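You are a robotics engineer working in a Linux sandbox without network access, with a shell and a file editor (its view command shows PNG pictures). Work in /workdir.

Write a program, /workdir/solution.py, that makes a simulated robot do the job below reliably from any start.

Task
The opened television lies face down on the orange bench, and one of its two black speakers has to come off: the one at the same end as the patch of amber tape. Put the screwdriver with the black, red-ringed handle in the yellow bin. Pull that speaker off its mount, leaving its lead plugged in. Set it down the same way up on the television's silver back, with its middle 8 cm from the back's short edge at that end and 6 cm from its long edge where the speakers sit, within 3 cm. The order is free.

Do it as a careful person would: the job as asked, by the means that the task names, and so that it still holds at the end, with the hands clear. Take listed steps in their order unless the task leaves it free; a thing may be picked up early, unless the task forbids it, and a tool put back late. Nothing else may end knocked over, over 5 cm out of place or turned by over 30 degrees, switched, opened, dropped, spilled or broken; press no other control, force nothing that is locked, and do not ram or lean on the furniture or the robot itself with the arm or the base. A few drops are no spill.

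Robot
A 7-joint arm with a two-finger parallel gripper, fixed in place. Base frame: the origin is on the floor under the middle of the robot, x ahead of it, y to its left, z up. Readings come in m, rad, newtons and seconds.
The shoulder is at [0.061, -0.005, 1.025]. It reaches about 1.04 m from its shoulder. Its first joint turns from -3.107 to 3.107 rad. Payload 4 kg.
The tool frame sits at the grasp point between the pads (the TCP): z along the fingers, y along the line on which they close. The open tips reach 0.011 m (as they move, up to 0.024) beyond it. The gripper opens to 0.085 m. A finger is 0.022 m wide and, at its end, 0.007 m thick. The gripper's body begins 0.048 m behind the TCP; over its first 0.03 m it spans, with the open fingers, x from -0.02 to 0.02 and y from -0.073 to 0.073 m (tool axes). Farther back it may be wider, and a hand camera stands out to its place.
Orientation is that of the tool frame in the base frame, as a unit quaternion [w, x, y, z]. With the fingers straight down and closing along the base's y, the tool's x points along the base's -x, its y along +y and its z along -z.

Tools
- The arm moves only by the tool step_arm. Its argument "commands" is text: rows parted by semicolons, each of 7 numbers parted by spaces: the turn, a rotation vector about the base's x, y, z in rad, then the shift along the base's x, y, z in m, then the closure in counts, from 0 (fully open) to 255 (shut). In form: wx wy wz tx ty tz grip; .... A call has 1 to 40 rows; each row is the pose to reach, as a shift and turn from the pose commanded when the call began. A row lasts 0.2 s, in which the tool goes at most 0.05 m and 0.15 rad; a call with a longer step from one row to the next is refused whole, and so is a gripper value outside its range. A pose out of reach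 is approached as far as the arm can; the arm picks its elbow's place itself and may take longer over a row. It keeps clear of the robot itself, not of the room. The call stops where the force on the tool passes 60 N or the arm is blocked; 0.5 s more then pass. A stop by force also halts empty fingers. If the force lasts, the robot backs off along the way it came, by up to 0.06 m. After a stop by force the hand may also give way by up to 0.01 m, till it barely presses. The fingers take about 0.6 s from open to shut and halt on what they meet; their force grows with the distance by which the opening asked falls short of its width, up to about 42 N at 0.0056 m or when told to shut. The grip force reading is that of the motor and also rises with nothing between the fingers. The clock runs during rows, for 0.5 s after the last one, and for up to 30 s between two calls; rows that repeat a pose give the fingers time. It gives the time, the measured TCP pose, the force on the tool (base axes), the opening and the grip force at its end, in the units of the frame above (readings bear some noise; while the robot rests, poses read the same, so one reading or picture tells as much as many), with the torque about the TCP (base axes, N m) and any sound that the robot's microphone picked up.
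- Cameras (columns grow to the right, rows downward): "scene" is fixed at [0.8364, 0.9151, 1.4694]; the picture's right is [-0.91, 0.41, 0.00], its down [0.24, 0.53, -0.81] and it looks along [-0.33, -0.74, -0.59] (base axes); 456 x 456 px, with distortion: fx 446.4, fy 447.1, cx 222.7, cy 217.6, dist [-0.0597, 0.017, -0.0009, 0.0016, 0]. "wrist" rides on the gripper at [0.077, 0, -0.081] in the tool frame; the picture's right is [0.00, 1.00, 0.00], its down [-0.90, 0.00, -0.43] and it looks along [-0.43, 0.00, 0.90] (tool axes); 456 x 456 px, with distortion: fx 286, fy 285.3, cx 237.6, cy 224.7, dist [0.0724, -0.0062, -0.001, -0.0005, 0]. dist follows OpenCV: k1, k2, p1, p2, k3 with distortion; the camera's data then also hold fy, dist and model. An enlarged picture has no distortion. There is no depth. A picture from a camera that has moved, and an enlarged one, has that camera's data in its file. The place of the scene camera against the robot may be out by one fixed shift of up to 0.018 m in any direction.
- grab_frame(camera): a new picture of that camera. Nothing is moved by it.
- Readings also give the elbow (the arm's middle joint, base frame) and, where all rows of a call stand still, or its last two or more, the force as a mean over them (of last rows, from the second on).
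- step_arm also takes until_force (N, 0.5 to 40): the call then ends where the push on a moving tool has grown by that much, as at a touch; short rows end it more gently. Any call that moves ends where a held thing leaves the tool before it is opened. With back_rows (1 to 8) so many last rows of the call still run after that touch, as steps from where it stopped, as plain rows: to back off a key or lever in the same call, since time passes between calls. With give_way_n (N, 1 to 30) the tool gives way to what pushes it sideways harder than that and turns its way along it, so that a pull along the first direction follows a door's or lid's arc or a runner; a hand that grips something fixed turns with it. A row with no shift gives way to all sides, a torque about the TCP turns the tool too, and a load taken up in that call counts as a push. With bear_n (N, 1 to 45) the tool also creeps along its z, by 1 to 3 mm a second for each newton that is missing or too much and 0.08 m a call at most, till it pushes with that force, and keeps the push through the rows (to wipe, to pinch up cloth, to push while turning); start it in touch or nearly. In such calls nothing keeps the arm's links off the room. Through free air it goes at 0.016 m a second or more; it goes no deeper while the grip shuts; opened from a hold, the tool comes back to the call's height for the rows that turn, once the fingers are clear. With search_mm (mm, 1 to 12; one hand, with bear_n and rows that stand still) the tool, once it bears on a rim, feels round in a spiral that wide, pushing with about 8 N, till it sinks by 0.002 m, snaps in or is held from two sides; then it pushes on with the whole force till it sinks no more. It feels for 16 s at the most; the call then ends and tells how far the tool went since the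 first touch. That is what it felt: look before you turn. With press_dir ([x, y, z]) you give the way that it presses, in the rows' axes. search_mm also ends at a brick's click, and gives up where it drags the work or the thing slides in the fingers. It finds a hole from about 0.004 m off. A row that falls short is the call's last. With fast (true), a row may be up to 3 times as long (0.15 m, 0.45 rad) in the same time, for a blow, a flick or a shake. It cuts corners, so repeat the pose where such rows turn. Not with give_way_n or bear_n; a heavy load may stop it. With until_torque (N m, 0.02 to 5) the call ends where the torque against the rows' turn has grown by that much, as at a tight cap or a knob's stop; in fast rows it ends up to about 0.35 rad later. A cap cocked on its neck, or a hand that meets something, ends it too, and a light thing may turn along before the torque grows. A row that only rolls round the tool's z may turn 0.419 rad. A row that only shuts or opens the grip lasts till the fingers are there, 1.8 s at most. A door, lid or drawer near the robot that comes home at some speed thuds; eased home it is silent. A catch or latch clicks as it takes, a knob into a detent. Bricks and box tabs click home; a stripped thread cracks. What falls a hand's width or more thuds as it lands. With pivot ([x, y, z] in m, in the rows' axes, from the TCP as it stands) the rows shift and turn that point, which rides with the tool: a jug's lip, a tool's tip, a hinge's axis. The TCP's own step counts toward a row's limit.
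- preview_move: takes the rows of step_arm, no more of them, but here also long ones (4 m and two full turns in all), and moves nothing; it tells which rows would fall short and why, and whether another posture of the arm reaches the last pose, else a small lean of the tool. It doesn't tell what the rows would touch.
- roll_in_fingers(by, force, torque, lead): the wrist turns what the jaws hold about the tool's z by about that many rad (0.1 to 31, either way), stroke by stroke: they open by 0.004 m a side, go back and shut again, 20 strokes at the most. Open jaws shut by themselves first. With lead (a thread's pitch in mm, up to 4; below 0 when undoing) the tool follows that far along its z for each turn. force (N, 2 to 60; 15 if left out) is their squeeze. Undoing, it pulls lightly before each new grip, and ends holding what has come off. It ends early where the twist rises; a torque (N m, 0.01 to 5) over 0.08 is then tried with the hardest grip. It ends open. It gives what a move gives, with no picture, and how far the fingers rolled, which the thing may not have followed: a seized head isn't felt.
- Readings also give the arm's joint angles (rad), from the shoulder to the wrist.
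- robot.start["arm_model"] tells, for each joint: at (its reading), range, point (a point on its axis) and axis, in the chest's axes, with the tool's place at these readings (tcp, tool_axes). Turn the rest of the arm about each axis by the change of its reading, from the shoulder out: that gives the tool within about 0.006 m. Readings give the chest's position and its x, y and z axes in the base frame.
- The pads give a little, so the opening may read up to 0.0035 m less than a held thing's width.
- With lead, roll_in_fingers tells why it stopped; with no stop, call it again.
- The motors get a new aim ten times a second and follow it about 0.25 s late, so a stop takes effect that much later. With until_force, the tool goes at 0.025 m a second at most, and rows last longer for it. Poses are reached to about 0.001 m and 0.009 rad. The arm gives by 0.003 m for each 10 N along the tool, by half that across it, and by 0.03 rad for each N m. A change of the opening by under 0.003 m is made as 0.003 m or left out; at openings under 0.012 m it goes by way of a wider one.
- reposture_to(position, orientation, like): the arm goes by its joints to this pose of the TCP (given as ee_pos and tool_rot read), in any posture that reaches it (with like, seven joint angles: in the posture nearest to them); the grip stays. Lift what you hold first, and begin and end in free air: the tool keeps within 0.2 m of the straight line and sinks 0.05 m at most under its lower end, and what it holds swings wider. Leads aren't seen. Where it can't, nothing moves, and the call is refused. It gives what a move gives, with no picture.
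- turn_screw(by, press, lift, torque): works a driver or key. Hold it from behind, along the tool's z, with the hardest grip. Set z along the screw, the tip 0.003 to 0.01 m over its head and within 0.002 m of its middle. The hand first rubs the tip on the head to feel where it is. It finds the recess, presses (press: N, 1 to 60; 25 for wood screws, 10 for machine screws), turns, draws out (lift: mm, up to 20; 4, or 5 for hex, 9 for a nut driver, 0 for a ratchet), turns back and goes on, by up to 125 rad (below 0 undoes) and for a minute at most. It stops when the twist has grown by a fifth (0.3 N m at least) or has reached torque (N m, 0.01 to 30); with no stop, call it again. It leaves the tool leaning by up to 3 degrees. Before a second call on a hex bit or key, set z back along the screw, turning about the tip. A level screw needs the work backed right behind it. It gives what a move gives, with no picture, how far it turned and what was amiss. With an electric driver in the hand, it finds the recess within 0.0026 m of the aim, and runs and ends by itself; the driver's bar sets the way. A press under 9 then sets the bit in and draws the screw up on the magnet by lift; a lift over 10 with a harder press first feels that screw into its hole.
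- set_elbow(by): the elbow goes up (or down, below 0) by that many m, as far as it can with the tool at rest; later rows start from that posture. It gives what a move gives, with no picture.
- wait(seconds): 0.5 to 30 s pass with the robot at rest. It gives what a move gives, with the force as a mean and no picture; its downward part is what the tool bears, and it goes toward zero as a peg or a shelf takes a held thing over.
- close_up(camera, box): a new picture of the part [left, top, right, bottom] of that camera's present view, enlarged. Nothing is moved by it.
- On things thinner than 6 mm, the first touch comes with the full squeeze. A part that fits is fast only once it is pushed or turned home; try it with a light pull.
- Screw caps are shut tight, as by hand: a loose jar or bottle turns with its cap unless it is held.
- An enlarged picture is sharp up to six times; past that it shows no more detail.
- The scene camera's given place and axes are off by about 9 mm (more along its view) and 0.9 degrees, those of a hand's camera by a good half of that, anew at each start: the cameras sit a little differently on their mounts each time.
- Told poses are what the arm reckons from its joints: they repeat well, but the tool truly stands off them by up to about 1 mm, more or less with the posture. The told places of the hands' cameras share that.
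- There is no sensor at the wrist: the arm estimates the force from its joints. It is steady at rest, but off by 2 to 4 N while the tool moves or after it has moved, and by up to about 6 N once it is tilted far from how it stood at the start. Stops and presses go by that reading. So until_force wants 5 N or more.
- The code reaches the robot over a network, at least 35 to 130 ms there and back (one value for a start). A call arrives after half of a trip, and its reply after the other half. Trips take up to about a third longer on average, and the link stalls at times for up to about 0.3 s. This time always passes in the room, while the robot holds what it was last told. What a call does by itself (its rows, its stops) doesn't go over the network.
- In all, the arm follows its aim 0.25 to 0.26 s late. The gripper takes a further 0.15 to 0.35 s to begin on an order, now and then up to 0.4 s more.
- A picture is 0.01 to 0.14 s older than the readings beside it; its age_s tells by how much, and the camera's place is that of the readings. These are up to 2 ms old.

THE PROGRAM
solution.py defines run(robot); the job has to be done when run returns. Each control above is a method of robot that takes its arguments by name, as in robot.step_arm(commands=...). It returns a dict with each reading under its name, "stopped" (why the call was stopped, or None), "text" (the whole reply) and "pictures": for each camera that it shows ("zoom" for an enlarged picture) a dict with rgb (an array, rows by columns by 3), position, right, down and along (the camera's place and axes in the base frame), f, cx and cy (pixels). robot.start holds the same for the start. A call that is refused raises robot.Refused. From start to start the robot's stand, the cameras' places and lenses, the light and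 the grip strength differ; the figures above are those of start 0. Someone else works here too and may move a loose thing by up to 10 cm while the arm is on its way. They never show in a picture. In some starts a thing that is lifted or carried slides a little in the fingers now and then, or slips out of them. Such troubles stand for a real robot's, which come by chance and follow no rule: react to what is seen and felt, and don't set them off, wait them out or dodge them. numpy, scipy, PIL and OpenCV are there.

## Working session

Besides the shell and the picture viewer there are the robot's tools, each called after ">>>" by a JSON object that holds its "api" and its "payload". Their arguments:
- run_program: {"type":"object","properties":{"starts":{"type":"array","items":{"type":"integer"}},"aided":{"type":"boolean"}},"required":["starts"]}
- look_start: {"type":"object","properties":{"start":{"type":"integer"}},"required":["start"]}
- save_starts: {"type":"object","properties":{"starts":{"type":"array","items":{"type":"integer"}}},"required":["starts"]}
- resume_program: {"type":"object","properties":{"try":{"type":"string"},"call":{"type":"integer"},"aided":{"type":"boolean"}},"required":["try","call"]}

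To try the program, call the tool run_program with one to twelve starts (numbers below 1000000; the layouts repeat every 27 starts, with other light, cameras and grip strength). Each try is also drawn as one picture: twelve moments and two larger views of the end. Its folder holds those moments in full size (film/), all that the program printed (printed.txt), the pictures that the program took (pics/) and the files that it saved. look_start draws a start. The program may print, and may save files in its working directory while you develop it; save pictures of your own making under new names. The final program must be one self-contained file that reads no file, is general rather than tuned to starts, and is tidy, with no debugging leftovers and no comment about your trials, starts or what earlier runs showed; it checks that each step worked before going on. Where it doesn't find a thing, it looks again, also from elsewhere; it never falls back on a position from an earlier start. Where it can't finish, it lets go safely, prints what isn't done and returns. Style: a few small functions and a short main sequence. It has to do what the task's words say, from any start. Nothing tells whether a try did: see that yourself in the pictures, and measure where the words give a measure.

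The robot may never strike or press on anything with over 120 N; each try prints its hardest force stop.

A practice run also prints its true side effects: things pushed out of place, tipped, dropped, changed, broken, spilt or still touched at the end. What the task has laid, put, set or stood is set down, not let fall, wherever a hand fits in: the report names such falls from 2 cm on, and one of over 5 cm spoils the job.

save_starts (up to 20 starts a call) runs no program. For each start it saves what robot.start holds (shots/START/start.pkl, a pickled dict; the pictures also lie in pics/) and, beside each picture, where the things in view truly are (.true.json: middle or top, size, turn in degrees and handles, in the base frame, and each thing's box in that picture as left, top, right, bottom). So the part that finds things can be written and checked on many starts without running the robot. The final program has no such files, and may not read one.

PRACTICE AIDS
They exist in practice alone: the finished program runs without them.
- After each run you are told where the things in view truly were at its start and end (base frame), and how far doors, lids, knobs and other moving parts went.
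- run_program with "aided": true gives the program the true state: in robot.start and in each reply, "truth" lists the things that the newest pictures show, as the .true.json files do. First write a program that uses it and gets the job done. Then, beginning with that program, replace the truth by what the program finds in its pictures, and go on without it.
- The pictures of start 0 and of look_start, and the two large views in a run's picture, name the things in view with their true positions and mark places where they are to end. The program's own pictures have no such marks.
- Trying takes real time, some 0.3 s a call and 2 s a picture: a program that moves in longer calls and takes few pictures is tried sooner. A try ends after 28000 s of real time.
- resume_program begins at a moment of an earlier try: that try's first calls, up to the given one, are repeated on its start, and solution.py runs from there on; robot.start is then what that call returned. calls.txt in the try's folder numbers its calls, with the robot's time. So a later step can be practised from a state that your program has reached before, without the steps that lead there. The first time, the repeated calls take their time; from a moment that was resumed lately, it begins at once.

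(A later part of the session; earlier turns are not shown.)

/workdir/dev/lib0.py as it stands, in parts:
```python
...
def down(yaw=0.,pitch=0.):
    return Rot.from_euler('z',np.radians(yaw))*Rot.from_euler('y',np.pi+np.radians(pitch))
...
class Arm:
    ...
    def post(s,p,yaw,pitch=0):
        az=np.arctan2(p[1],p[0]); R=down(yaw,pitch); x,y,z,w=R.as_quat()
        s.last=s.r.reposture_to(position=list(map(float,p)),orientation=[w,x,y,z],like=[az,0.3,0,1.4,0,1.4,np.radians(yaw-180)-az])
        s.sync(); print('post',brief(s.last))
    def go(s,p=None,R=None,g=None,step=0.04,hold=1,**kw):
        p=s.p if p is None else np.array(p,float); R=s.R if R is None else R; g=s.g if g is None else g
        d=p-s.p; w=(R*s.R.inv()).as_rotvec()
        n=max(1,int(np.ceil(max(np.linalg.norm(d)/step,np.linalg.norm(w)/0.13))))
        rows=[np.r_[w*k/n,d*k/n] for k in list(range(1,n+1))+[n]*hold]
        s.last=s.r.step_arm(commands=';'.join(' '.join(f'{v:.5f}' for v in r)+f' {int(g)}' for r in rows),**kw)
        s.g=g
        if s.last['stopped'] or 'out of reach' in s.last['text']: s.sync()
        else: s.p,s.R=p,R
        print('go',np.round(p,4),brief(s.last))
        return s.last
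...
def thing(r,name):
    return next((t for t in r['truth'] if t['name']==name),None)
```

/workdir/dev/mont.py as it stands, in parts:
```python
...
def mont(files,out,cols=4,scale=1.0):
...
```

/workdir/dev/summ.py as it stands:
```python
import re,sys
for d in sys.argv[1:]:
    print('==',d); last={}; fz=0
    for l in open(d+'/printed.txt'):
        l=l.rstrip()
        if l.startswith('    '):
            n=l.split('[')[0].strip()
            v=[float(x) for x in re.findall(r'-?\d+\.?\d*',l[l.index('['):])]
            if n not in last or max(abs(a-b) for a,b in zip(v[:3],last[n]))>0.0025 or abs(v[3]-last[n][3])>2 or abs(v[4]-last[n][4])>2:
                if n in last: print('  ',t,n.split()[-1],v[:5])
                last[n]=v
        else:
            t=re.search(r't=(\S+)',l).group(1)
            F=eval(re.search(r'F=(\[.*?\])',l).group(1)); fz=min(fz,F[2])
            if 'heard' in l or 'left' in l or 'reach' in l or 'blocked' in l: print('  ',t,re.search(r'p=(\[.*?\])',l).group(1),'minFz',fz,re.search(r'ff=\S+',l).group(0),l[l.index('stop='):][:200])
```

```bash
cd /workdir; sed -e "s/print('post',brief(s.last))/log('post',brief(s.last))/; s/print('go',/log('go',/" dev/lib0.py > dev/lib1.py; cat >> dev/lib1.py <<'E'
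def log(*a):
    with open('log.txt','a') as f: print(*a,file=f)
SD,SP,TV,BN='black cross-head screwdriver','right speaker','opened television','salvage bin'
E
cat dev/lib1.py > solution.py; cat >> solution.py <<'E'
def run(robot):
    a=Arm(robot)
    S={}; D=[]
    def upd(r):
        for n in (SD,SP,TV,BN,'tin lid','amber tape'):
            t=thing(r,n)
            if t:
                S[n]=t
                if 'yaw' in t: log('   ',n,t['centre'],t['yaw'],t['tilt'],t['foot_top_z'])
    def keep(tag,r,c):
        upd(r); D.append((tag,dict(r['pictures'][c]),r['ee_pos'],r['tool_rot'],dict(S)))
    def pics(tag,c='wrist'):
        keep(tag,robot.grab_frame(camera=c),c)
    keep('start',robot.start,'wrist')
    P=lambda n: np.array(S[n]['centre'])
    tilt=Rot.from_euler('y',np.radians(-20))
    a.post([0.47,-0.15,1.2],180,20); pics('s1')
    a.go([0.47,0.1,1.2]); pics('s2')
    a.go([0.47,0.35,1.2]); pics('s3')
    a.go([0.47,0.3,1.15],tilt*down(270)); pics('s4')
    def over(p,yaw,h,g=None):
        R=down(yaw); a.go(p+[0,0,h]-R.apply([0.06,0,-0.081]),R,g=g)
    over(P(SP),185,0.22); pics('sp185'); keep('sp185z',robot.close_up(camera='wrist',box=[138,20,338,220]),'zoom')
    def handle():
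        y=S[SD]['yaw']+180; return P(SD)+0.02*np.array([np.cos(np.radians(y)),np.sin(np.radians(y)),0]),y+180
    over(handle()[0],210,0.25); pics('sd0')
    for k in range(3):
        h,y=handle()
        a.go([h[0],h[1],0.90],down(y),g=125); pics('sd1')
        if np.linalg.norm(handle()[0]-h)<0.003: break
    a.go([h[0],h[1],h[2]+0.017])
    a.go(g=255,hold=1)
    a.go([h[0],h[1],0.92]); pics('sdheld')
    bn=P(BN)
    a.go([bn[0],bn[1]+0.02,0.98],down(270)); pics('bin')
    bn=P(BN)
    a.go([bn[0],bn[1]+0.02,0.83],down(270+S[BN]['yaw']))
    a.go([bn[0],bn[1]+0.02,0.80],until_force=6,step=0.004)
    a.go(g=165)
    a.go([bn[0],bn[1],0.97]); pics('inbin')
    sp=P(SP)
    over(sp,275,0.22,135); pics('sp275')
    a.go([sp[0],sp[1],0.89])
    a.go([sp[0],sp[1],0.835],step=0.02)
    a.go([sp[0],sp[1],0.82],step=0.004,until_force=6)
    a.go(a.p+[0,0,0.003])
    a.go(g=255)
    a.go([sp[0],sp[1],0.855],step=0.002); pics('spheld')
    goal=sp+[0.049,-0.059,0]
    a.go([goal[0],goal[1],0.855],step=0.02)
    a.go([goal[0],goal[1],0.815],until_force=6,step=0.004)
    a.go(g=135)
    a.go([goal[0],goal[1],0.9])
    over(goal,275,0.22); pics('end275')
    over(goal,185,0.22); pics('end185');keep('end185z',robot.close_up(camera='wrist',box=[138,20,338,220]),'zoom')
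    pickle.dump(D,open('data.pkl','wb'))
E
sed -i "s#/printed.txt#/log.txt#" dev/summ.py
```

```text
(no output)
```

>>> {"api": "run_program", "payload": {"starts": [9,10,11,12,13,14,15,16,17,18], "aided": true}}

```text
start 9: the program crashed; ended at 7 s after 2 calls; force stops 0; side effects: none; picture: runs/007_start9/film.png
truly, at the start (base frame, m): black cross-head screwdriver middle [0.537, 0.136, 0.807], turned -150.0 degrees; salvage bin middle [0.57, -0.23, 0.817], turned 0.0 degrees; opened television middle [0.59, 0.353, 0.801], turned -85.0 degrees; right speaker middle [0.451, 0.207, 0.813], turned -85.0 degrees; main board middle [0.561, 0.303, 0.812], turned 170.0 degrees; right speaker lead middle [0.477, 0.332, 0.803]; tape on the bracket middle [0.45, 0.342, 0.801], its own corners [[0.438, 0.381, 0.801], [0.445, 0.301, 0.801], [0.463, 0.303, 0.801], [0.456, 0.383, 0.801]], 100% lying open; key and sensor board middle [0.419, 0.336, 0.795], turned -85.0 degrees; speaker lead plug middle [0.497, 0.385, 0.808], turned 170.0 degrees; amber tape middle [0.694, 0.179, 0.8], its own corners [[0.678, 0.205, 0.8], [0.68, 0.152, 0.8], [0.71, 0.153, 0.8], [0.708, 0.206, 0.8]], 100% lying open; key lead plug middle [0.534, 0.388, 0.808], turned 169.0 degrees; key lead middle [0.488, 0.396, 0.802]; backlight lead plug middle [0.555, 0.39, 0.808], turned 170.0 degrees; left speaker lead middle [0.464, 0.412, 0.806]; television bezel middle [0.583, 0.352, 0.789], turned -85.0 degrees; ribbon strand middle [0.662, 0.317, 0.802]
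truly, at the end (base frame, m): black cross-head screwdriver middle [0.537, 0.136, 0.807], turned -150.0 degrees; salvage bin middle [0.57, -0.23, 0.817], turned 0.0 degrees; opened television middle [0.59, 0.353, 0.801], turned -85.0 degrees; right speaker middle [0.451, 0.207, 0.813], turned -85.0 degrees
Traceback (most recent call last):
  File "solution.py", line 56, in run
    a.post([0.47,-0.15,1.2],180,20); pics('s1')
                                     ~~~~^^^^^^
  File "solution.py", line 52, in pics
    keep(tag,robot.grab_frame(camera=c),c)
    ~~~~^^^^^^^^^^^^^^^^^^^^^^^^^^^^^^^^^^
  File "solution.py", line 50, in keep
    upd(r); D.append((tag,dict(r['pictures'][c]),r['ee_pos'],r['tool_rot'],dict(S)))
                                                 ~^^^^^^^^^^
KeyError: 'ee_pos'

start 10: the program crashed; ended at 6 s after 2 calls; force stops 0; side effects: none; picture: runs/007_start10/film.png
truly, at the start (base frame, m): black cross-head screwdriver middle [0.587, 0.136, 0.807], turned -150.0 degrees; salvage bin middle [0.62, -0.23, 0.817], turned 0.0 degrees; opened television middle [0.64, 0.353, 0.801], turned -85.0 degrees; right speaker middle [0.501, 0.207, 0.813], turned -85.0 degrees; key and sensor board middle [0.469, 0.336, 0.795], turned -85.0 degrees; left speaker middle [0.477, 0.454, 0.813], turned -85.0 degrees; tape on the bracket middle [0.5, 0.342, 0.801], its own corners [[0.488, 0.381, 0.801], [0.495, 0.301, 0.801], [0.513, 0.303, 0.801], [0.506, 0.383, 0.801]], 100% lying open; left speaker lead middle [0.514, 0.412, 0.806]; right speaker lead middle [0.527, 0.332, 0.803]; speaker lead plug middle [0.547, 0.385, 0.808], turned 170.0 degrees; key lead middle [0.538, 0.396, 0.802]; key lead plug middle [0.584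, 0.388, 0.808], turned 169.0 degrees
truly, at the end (base frame, m): black cross-head screwdriver middle [0.587, 0.136, 0.807], turned -150.0 degrees; salvage bin middle [0.62, -0.23, 0.817], turned 0.0 degrees; opened television middle [0.64, 0.353, 0.801], turned -85.0 degrees; right speaker middle [0.501, 0.207, 0.813], turned -85.0 degrees
Traceback (most recent call last):
  File "solution.py", line 56, in run
    a.post([0.47,-0.15,1.2],180,20); pics('s1')
                                     ~~~~^^^^^^
  File "solution.py", line 52, in pics
    keep(tag,robot.grab_frame(camera=c),c)
    ~~~~^^^^^^^^^^^^^^^^^^^^^^^^^^^^^^^^^^
  File "solution.py", line 50, in keep
    upd(r); D.append((tag,dict(r['pictures'][c]),r['ee_pos'],r['tool_rot'],dict(S)))
                                                 ~^^^^^^^^^^
KeyError: 'ee_pos'

start 11: the program crashed; ended at 7 s after 2 calls; force stops 0; side effects: none; picture: runs/007_start11/film.png
truly, at the start (base frame, m): black cross-head screwdriver middle [0.487, 0.186, 0.807], turned -150.0 degrees; salvage bin middle [0.52, -0.18, 0.817], turned 0.0 degrees; opened television middle [0.54, 0.403, 0.801], turned -85.0 degrees; right speaker middle [0.401, 0.257, 0.813], turned -85.0 degrees; tin lid middle [0.582, -0.047, 0.784], turned -90.0 degrees
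truly, at the end (base frame, m): black cross-head screwdriver middle [0.487, 0.186, 0.807], turned -150.0 degrees; salvage bin middle [0.52, -0.18, 0.817], turned 0.0 degrees; opened television middle [0.54, 0.403, 0.801], turned -85.0 degrees; right speaker middle [0.401, 0.257, 0.813], turned -85.0 degrees; tin lid middle [0.582, -0.047, 0.784], turned -90.0 degrees
Traceback (most recent call last):
  File "solution.py", line 56, in run
    a.post([0.47,-0.15,1.2],180,20); pics('s1')
                                     ~~~~^^^^^^
  File "solution.py", line 52, in pics
    keep(tag,robot.grab_frame(camera=c),c)
    ~~~~^^^^^^^^^^^^^^^^^^^^^^^^^^^^^^^^^^
  File "solution.py", line 50, in keep
    upd(r); D.append((tag,dict(r['pictures'][c]),r['ee_pos'],r['tool_rot'],dict(S)))
                                                 ~^^^^^^^^^^
KeyError: 'ee_pos'

start 12: the program crashed; ended at 10 s after 2 calls; force stops 0; side effects: none; picture: runs/007_start12/film.png
truly, at the start (base frame, m): black cross-head screwdriver middle [0.537, 0.186, 0.807], turned -150.0 degrees; salvage bin middle [0.57, -0.18, 0.817], turned 0.0 degrees; opened television middle [0.59, 0.403, 0.801], turned -85.0 degrees; right speaker middle [0.451, 0.257, 0.813], turned -85.0 degrees; tin lid middle [0.632, -0.047, 0.784], turned -90.0 degrees
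truly, at the end (base frame, m): black cross-head screwdriver middle [0.537, 0.186, 0.807], turned -150.0 degrees; salvage bin middle [0.57, -0.18, 0.817], turned 0.0 degrees; opened television middle [0.59, 0.403, 0.801], turned -85.0 degrees; right speaker middle [0.451, 0.257, 0.813], turned -85.0 degrees
Traceback (most recent call last):
  File "solution.py", line 56, in run
    a.post([0.47,-0.15,1.2],180,20); pics('s1')
                                     ~~~~^^^^^^
  File "solution.py", line 52, in pics
    keep(tag,robot.grab_frame(camera=c),c)
    ~~~~^^^^^^^^^^^^^^^^^^^^^^^^^^^^^^^^^^
  File "solution.py", line 50, in keep
    upd(r); D.append((tag,dict(r['pictures'][c]),r['ee_pos'],r['tool_rot'],dict(S)))
                                                 ~^^^^^^^^^^
KeyError: 'ee_pos'

start 13: the program crashed; ended at 10 s after 2 calls; force stops 0; side effects: none; picture: runs/007_start13/film.png
truly, at the start (base frame, m): black cross-head screwdriver middle [0.487, 0.136, 0.807], turned -150.0 degrees; salvage bin middle [0.52, -0.23, 0.817], turned 0.0 degrees; opened television middle [0.54, 0.353, 0.801], turned -85.0 degrees; right speaker middle [0.401, 0.207, 0.813], turned -85.0 degrees; tin lid middle [0.582, -0.097, 0.784], turned -90.0 degrees
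truly, at the end (base frame, m): black cross-head screwdriver middle [0.487, 0.136, 0.807], turned -150.0 degrees; salvage bin middle [0.52, -0.23, 0.817], turned 0.0 degrees; opened television middle [0.54, 0.353, 0.801], turned -85.0 degrees; right speaker middle [0.401, 0.207, 0.813], turned -85.0 degrees; tin lid middle [0.582, -0.097, 0.784], turned -90.0 degrees
Traceback (most recent call last):
  File "solution.py", line 56, in run
    a.post([0.47,-0.15,1.2],180,20); pics('s1')
                                     ~~~~^^^^^^
  File "solution.py", line 52, in pics
    keep(tag,robot.grab_frame(camera=c),c)
    ~~~~^^^^^^^^^^^^^^^^^^^^^^^^^^^^^^^^^^
  File "solution.py", line 50, in keep
    upd(r); D.append((tag,dict(r['pictures'][c]),r['ee_pos'],r['tool_rot'],dict(S)))
                                                 ~^^^^^^^^^^
KeyError: 'ee_pos'

start 14: the program crashed; ended at 9 s after 2 calls; force stops 0; side effects: none; picture: runs/007_start14/film.png
truly, at the start (base frame, m): black cross-head screwdriver middle [0.537, 0.136, 0.807], turned -150.0 degrees; salvage bin middle [0.57, -0.23, 0.817], turned 0.0 degrees; opened television middle [0.59, 0.353, 0.801], turned -85.0 degrees; right speaker middle [0.451, 0.207, 0.813], turned -85.0 degrees; tin lid middle [0.632, -0.097, 0.784], turned -90.0 degrees
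truly, at the end (base frame, m): black cross-head screwdriver middle [0.537, 0.136, 0.807], turned -150.0 degrees; salvage bin middle [0.57, -0.23, 0.817], turned 0.0 degrees; opened television middle [0.59, 0.353, 0.801], turned -85.0 degrees; right speaker middle [0.451, 0.207, 0.813], turned -85.0 degrees; tin lid middle [0.632, -0.097, 0.784], turned -90.0 degrees
Traceback (most recent call last):
  File "solution.py", line 56, in run
    a.post([0.47,-0.15,1.2],180,20); pics('s1')
                                     ~~~~^^^^^^
  File "solution.py", line 52, in pics
    keep(tag,robot.grab_frame(camera=c),c)
    ~~~~^^^^^^^^^^^^^^^^^^^^^^^^^^^^^^^^^^
  File "solution.py", line 50, in keep
    upd(r); D.append((tag,dict(r['pictures'][c]),r['ee_pos'],r['tool_rot'],dict(S)))
                                                 ~^^^^^^^^^^
KeyError: 'ee_pos'

start 15: the program crashed; ended at 7 s after 2 calls; force stops 0; side effects: none; picture: runs/007_start15/film.png
truly, at the start (base frame, m): black cross-head screwdriver middle [0.587, 0.136, 0.807], turned -150.0 degrees; salvage bin middle [0.62, -0.23, 0.817], turned 0.0 degrees; opened television middle [0.64, 0.353, 0.801], turned -85.0 degrees; right speaker middle [0.501, 0.207, 0.813], turned -85.0 degrees; main board middle [0.611, 0.303, 0.812], turned 170.0 degrees; right speaker lead middle [0.527, 0.332, 0.803]; key and sensor board middle [0.469, 0.336, 0.795], turned -85.0 degrees; tape on the bracket middle [0.5, 0.342, 0.801], its own corners [[0.488, 0.381, 0.801], [0.495, 0.301, 0.801], [0.513, 0.303, 0.801], [0.506, 0.383, 0.801]], 100% lying open; tin lid middle [0.682, -0.097, 0.784], turned -90.0 degrees; amber tape middle [0.744, 0.179, 0.8], its own corners [[0.728,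 0.205, 0.8], [0.73, 0.152, 0.8], [0.76, 0.153, 0.8], [0.758, 0.206, 0.8]], 100% lying open; key lead middle [0.538, 0.396, 0.802]; key lead plug middle [0.584, 0.388, 0.808], turned 169.0 degrees; television bezel middle [0.633, 0.352, 0.789], turned -85.0 degrees
truly, at the end (base frame, m): black cross-head screwdriver middle [0.587, 0.136, 0.807], turned -150.0 degrees; salvage bin middle [0.62, -0.23, 0.817], turned 0.0 degrees; opened television middle [0.64, 0.353, 0.801], turned -85.0 degrees; right speaker middle [0.501, 0.207, 0.813], turned -85.0 degrees
Traceback (most recent call last):
  File "solution.py", line 56, in run
    a.post([0.47,-0.15,1.2],180,20); pics('s1')
                                     ~~~~^^^^^^
  File "solution.py", line 52, in pics
    keep(tag,robot.grab_frame(camera=c),c)
    ~~~~^^^^^^^^^^^^^^^^^^^^^^^^^^^^^^^^^^
  File "solution.py", line 50, in keep
    upd(r); D.append((tag,dict(r['pictures'][c]),r['ee_pos'],r['tool_rot'],dict(S)))
                                                 ~^^^^^^^^^^
KeyError: 'ee_pos'

start 16: the program crashed; ended at 7 s after 2 calls; force stops 0; side effects: none; picture: runs/007_start16/film.png
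truly, at the start (base frame, m): black cross-head screwdriver middle [0.487, 0.186, 0.807], turned -150.0 degrees; salvage bin middle [0.52, -0.18, 0.817], turned 0.0 degrees; opened television middle [0.54, 0.403, 0.801], turned -85.0 degrees; right speaker middle [0.401, 0.257, 0.813], turned -85.0 degrees; board screw middle [0.445, 0.303, 0.804], turned -85.0 degrees; main board middle [0.511, 0.353, 0.812], turned 170.0 degrees; board screw middle [0.437, 0.387, 0.804], turned -85.0 degrees; right speaker lead middle [0.427, 0.382, 0.803]; amber tape middle [0.644, 0.229, 0.8], its own corners [[0.628, 0.255, 0.8], [0.63, 0.202, 0.8], [0.66, 0.203, 0.8], [0.658, 0.256, 0.8]], 100% lying open; board screw middle [0.556, 0.405, 0.805], turned -85.0 degrees; tape on the bracket middle [0.4, 0.392, 0.801], its own corners [[0.388, 0.431, 0.801], [0.395, 0.351, 0.801], [0.413, 0.353, 0.801], [0.406, 0.433, 0.801]], 100% lying open; ribbon strand middle [0.612, 0.367, 0.802]; ribbon strand middle [0.613, 0.371, 0.802]; tape on the ribbon middle [0.62, 0.364, 0.801], its own corners [[0.641, 0.397, 0.799], [0.588, 0.343, 0.799], [0.599, 0.331, 0.799], [0.651, 0.386, 0.8]], 100% lying open; ribbon strand middle [0.615, 0.375, 0.802]; ribbon strand middle [0.616, 0.379, 0.802]
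truly, at the end (base frame, m): black cross-head screwdriver middle [0.487, 0.186, 0.807], turned -150.0 degrees; salvage bin middle [0.52, -0.18, 0.817], turned 0.0 degrees; opened television middle [0.54, 0.403, 0.801], turned -85.0 degrees; right speaker middle [0.401, 0.257, 0.813], turned -85.0 degrees; tin lid middle [0.582, -0.047, 0.784], turned -90.0 degrees
Traceback (most recent call last):
  File "solution.py", line 56, in run
    a.post([0.47,-0.15,1.2],180,20); pics('s1')
                                     ~~~~^^^^^^
  File "solution.py", line 52, in pics
    keep(tag,robot.grab_frame(camera=c),c)
    ~~~~^^^^^^^^^^^^^^^^^^^^^^^^^^^^^^^^^^
  File "solution.py", line 50, in keep
    upd(r); D.append((tag,dict(r['pictures'][c]),r['ee_pos'],r['tool_rot'],dict(S)))
                                                 ~^^^^^^^^^^
KeyError: 'ee_pos'

start 17: the program crashed; ended at 10 s after 2 calls; force stops 0; side effects: none; picture: runs/007_start17/film.png
truly, at the start (base frame, m): black cross-head screwdriver middle [0.537, 0.186, 0.807], turned -150.0 degrees; salvage bin middle [0.57, -0.18, 0.817], turned 0.0 degrees; opened television middle [0.59, 0.403, 0.801], turned -85.0 degrees; right speaker middle [0.451, 0.257, 0.813], turned -85.0 degrees
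truly, at the end (base frame, m): black cross-head screwdriver middle [0.537, 0.186, 0.807], turned -150.0 degrees; salvage bin middle [0.57, -0.18, 0.817], turned 0.0 degrees; opened television middle [0.59, 0.403, 0.801], turned -85.0 degrees; right speaker middle [0.451, 0.257, 0.813], turned -85.0 degrees
Traceback (most recent call last):
  File "solution.py", line 56, in run
    a.post([0.47,-0.15,1.2],180,20); pics('s1')
                                     ~~~~^^^^^^
  File "solution.py", line 52, in pics
    keep(tag,robot.grab_frame(camera=c),c)
    ~~~~^^^^^^^^^^^^^^^^^^^^^^^^^^^^^^^^^^
  File "solution.py", line 50, in keep
    upd(r); D.append((tag,dict(r['pictures'][c]),r['ee_pos'],r['tool_rot'],dict(S)))
                                                 ~^^^^^^^^^^
KeyError: 'ee_pos'

start 18: the program crashed; ended at 6 s after 2 calls; force stops 0; side effects: none; picture: runs/007_start18/film.png
truly, at the start (base frame, m): black cross-head screwdriver middle [0.487, 0.136, 0.807], turned -150.0 degrees; salvage bin middle [0.52, -0.23, 0.817], turned 0.0 degrees; opened television middle [0.54, 0.353, 0.801], turned -85.0 degrees; right speaker middle [0.401, 0.207, 0.813], turned -85.0 degrees; right speaker lead middle [0.427, 0.332, 0.803]; tape on the bracket middle [0.4, 0.342, 0.801], its own corners [[0.388, 0.381, 0.801], [0.395, 0.301, 0.801], [0.413, 0.303, 0.801], [0.406, 0.383, 0.801]], 100% lying open; key and sensor board middle [0.369, 0.336, 0.795], turned -85.0 degrees; main board middle [0.511, 0.303, 0.812], turned 170.0 degrees; speaker lead plug middle [0.447, 0.385, 0.808], turned 170.0 degrees; left speaker lead middle [0.414, 0.412, 0.806]; key lead middle [0.438, 0.396, 0.802]; key lead plug middle [0.484,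 0.388, 0.808], turned 169.0 degrees; backlight lead plug middle [0.505, 0.39, 0.808], turned 170.0 degrees; left speaker middle [0.377, 0.454, 0.813], turned -85.0 degrees; tape over the leads middle [0.495, 0.42, 0.8], its own corners [[0.46, 0.404, 0.799], [0.534, 0.42, 0.799], [0.531, 0.436, 0.799], [0.456, 0.42, 0.799]], 100% lying open; television bezel middle [0.533, 0.352, 0.789], turned -85.0 degrees
truly, at the end (base frame, m): black cross-head screwdriver middle [0.487, 0.136, 0.807], turned -150.0 degrees; salvage bin middle [0.52, -0.23, 0.817], turned 0.0 degrees; opened television middle [0.54, 0.353, 0.801], turned -85.0 degrees; right speaker middle [0.401, 0.207, 0.813], turned -85.0 degrees; tin lid middle [0.582, -0.097, 0.784], turned -90.0 degrees
Traceback (most recent call last):
  File "solution.py", line 56, in run
    a.post([0.47,-0.15,1.2],180,20); pics('s1')
                                     ~~~~^^^^^^
  File "solution.py", line 52, in pics
    keep(tag,robot.grab_frame(camera=c),c)
    ~~~~^^^^^^^^^^^^^^^^^^^^^^^^^^^^^^^^^^
  File "solution.py", line 50, in keep
    upd(r); D.append((tag,dict(r['pictures'][c]),r['ee_pos'],r['tool_rot'],dict(S)))
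                                                 ~^^^^^^^^^^
KeyError: 'ee_pos'
```

```bash
cd /workdir; sed -i "s/r\['ee_pos'\],r\['tool_rot'\],dict(S)/a.last['ee_pos'],a.last['tool_rot'],dict(S)/" solution.py; rm -rf runs/007_*; grep -n "D.append" solution.py
```

```text
50:        upd(r); D.append((tag,dict(r['pictures'][c]),a.last['ee_pos'],a.last['tool_rot'],dict(S)))
```

>>> {"api": "run_program", "payload": {"starts": [10], "aided": true}}

```text
start 10: the program ran to its end; ended at 61 s after 44 calls; force stops 0; side effects: none; picture: runs/008_start10/film.png
truly, at the start (base frame, m): black cross-head screwdriver middle [0.587, 0.136, 0.807], turned -150.0 degrees; salvage bin middle [0.62, -0.23, 0.817], turned 0.0 degrees; opened television middle [0.64, 0.353, 0.801], turned -85.0 degrees; right speaker middle [0.501, 0.207, 0.813], turned -85.0 degrees; key and sensor board middle [0.469, 0.336, 0.795], turned -85.0 degrees; left speaker middle [0.477, 0.454, 0.813], turned -85.0 degrees; tape on the bracket middle [0.5, 0.342, 0.801], its own corners [[0.488, 0.381, 0.801], [0.495, 0.301, 0.801], [0.513, 0.303, 0.801], [0.506, 0.383, 0.801]], 100% lying open; left speaker lead middle [0.514, 0.412, 0.806]; right speaker lead middle [0.527, 0.332, 0.803]; speaker lead plug middle [0.547, 0.385, 0.808], turned 170.0 degrees; key lead middle [0.538, 0.396, 0.802]; key lead plug middle [0.584, 0.388, 0.808], turned 169.0 degrees
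truly, at the end (base frame, m): black cross-head screwdriver middle [0.621, -0.23, 0.79], turned -90.0 degrees; salvage bin middle [0.62, -0.23, 0.817], turned 0.0 degrees; opened television middle [0.64, 0.353, 0.801], turned -85.0 degrees; right speaker middle [0.551, 0.148, 0.812], turned -83.0 degrees; board screw middle [0.545, 0.253, 0.804], turned -85.0 degrees; right speaker lead middle [0.545, 0.279, 0.809]; main board middle [0.61, 0.303, 0.812], turned 171.0 degrees; tape on the bracket middle [0.5, 0.342, 0.801], its own corners [[0.488, 0.381, 0.801], [0.495, 0.301, 0.801], [0.513, 0.303, 0.801], [0.505, 0.383, 0.801]], 100% lying open; key and sensor board middle [0.468, 0.336, 0.794], turned -85.0 degrees; amber tape middle [0.744, 0.179, 0.8], its own corners [[0.728, 0.205, 0.799], [0.729, 0.152, 0.799], [0.759, 0.153, 0.8], [0.758, 0.206, 0.8]], 100% lying open; key lead middle [0.538, 0.396, 0.802]; television bezel middle [0.633, 0.352, 0.789], turned -85.0 degrees; ribbon strand middle [0.712, 0.317, 0.803]; ribbon strand middle [0.713, 0.321, 0.802]; tape on the ribbon middle [0.72, 0.314, 0.801], its own corners [[0.74, 0.347, 0.799], [0.688, 0.293, 0.799], [0.699, 0.281, 0.799], [0.751, 0.336, 0.799]], 100% lying open; ribbon strand middle [0.714, 0.325, 0.803]
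```

```bash
cd /workdir; ls runs/008_start10; python3 dev/summ.py runs/008_start10 | cut -c1-200; grep -E "^go" runs/008_start10/log.txt | sed -E 's/ T=\[[^]]*\]//; s/ q=\[[^]]*\]//' | cut -c1-130 | sed -n '16,22p'; python3 - <<'E'
import pickle,sys,cv2
sys.path.insert(0,'dev'); from mont import mont
D=pickle.load(open('runs/008_start10/data.pkl','rb'))
print([d[0] for d in D])
mont([d[1]['rgb'][...,::-1] for d in D[1:]],'dev/m0.png',4,0.9)
E
```

```text
calls.txt
data.pkl
film
film.png
log.txt
pics
printed.txt
solution.py
== runs/008_start10
   24.7 screwdriver [0.588, 0.136, 0.903, -150.0, 2.0]
   27.6 screwdriver [0.62, -0.23, 0.962, -90.0, 2.0]
   34.7 screwdriver [0.621, -0.23, 0.79, -90.0, 2.0]
   48.4 [0.5011, 0.2072, 0.8541] minFz -0.6 ff=42.4 stop=None ['heard: pop']
   48.4 speaker [0.501, 0.207, 0.841, -85.0, 0.0]
   56.9 speaker [0.551, 0.148, 0.812, -83.0, 1.0]
go [0.501 0.207 0.89 ] t=39.2 p=[0.5013, 0.2069, 0.89] F=[0.7, 0.1, 0.8] gap=0.0403 ff=0.1 stop=None []
go [0.501 0.207 0.835] t=40.5 p=[0.5007, 0.2071, 0.8343] F=[0.3, 0.1, 0.7] gap=0.0403 ff=0.1 stop=None []
go [0.501 0.207 0.82 ] t=42.1 p=[0.5012, 0.2075, 0.8238] F=[0.1, 0.2, 1.9] gap=0.0403 ff=0.0 stop=stopped in row 5: the force on t
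go [0.5012 0.2075 0.8268] t=43.1 p=[0.501, 0.2075, 0.8268] F=[-0.4, 0.4, 0.6] gap=0.0403 ff=0.1 stop=None []
go [0.5012 0.2075 0.8268] t=44.6 p=[0.5009, 0.2075, 0.8268] F=[-1.0, 0.0, 0.6] gap=0.0229 ff=41.5 stop=None ['mean force: [-0.73, 
go [0.501 0.207 0.855] t=48.4 p=[0.5011, 0.2072, 0.8541] F=[0.7, 1.2, 0.3] gap=0.0223 ff=42.4 stop=None ['heard: pop']
go [0.55  0.148 0.855] t=50.1 p=[0.5499, 0.1476, 0.8551] F=[1.3, 0.6, 0.8] gap=0.0223 ff=41.7 stop=None []
['start', 's1', 's2', 's3', 's4', 'sp185', 'sp185z', 'sd0', 'sd1', 'sdheld', 'bin', 'inbin', 'sp275', 'spheld', 'end275', 'end185', 'end185z']
```

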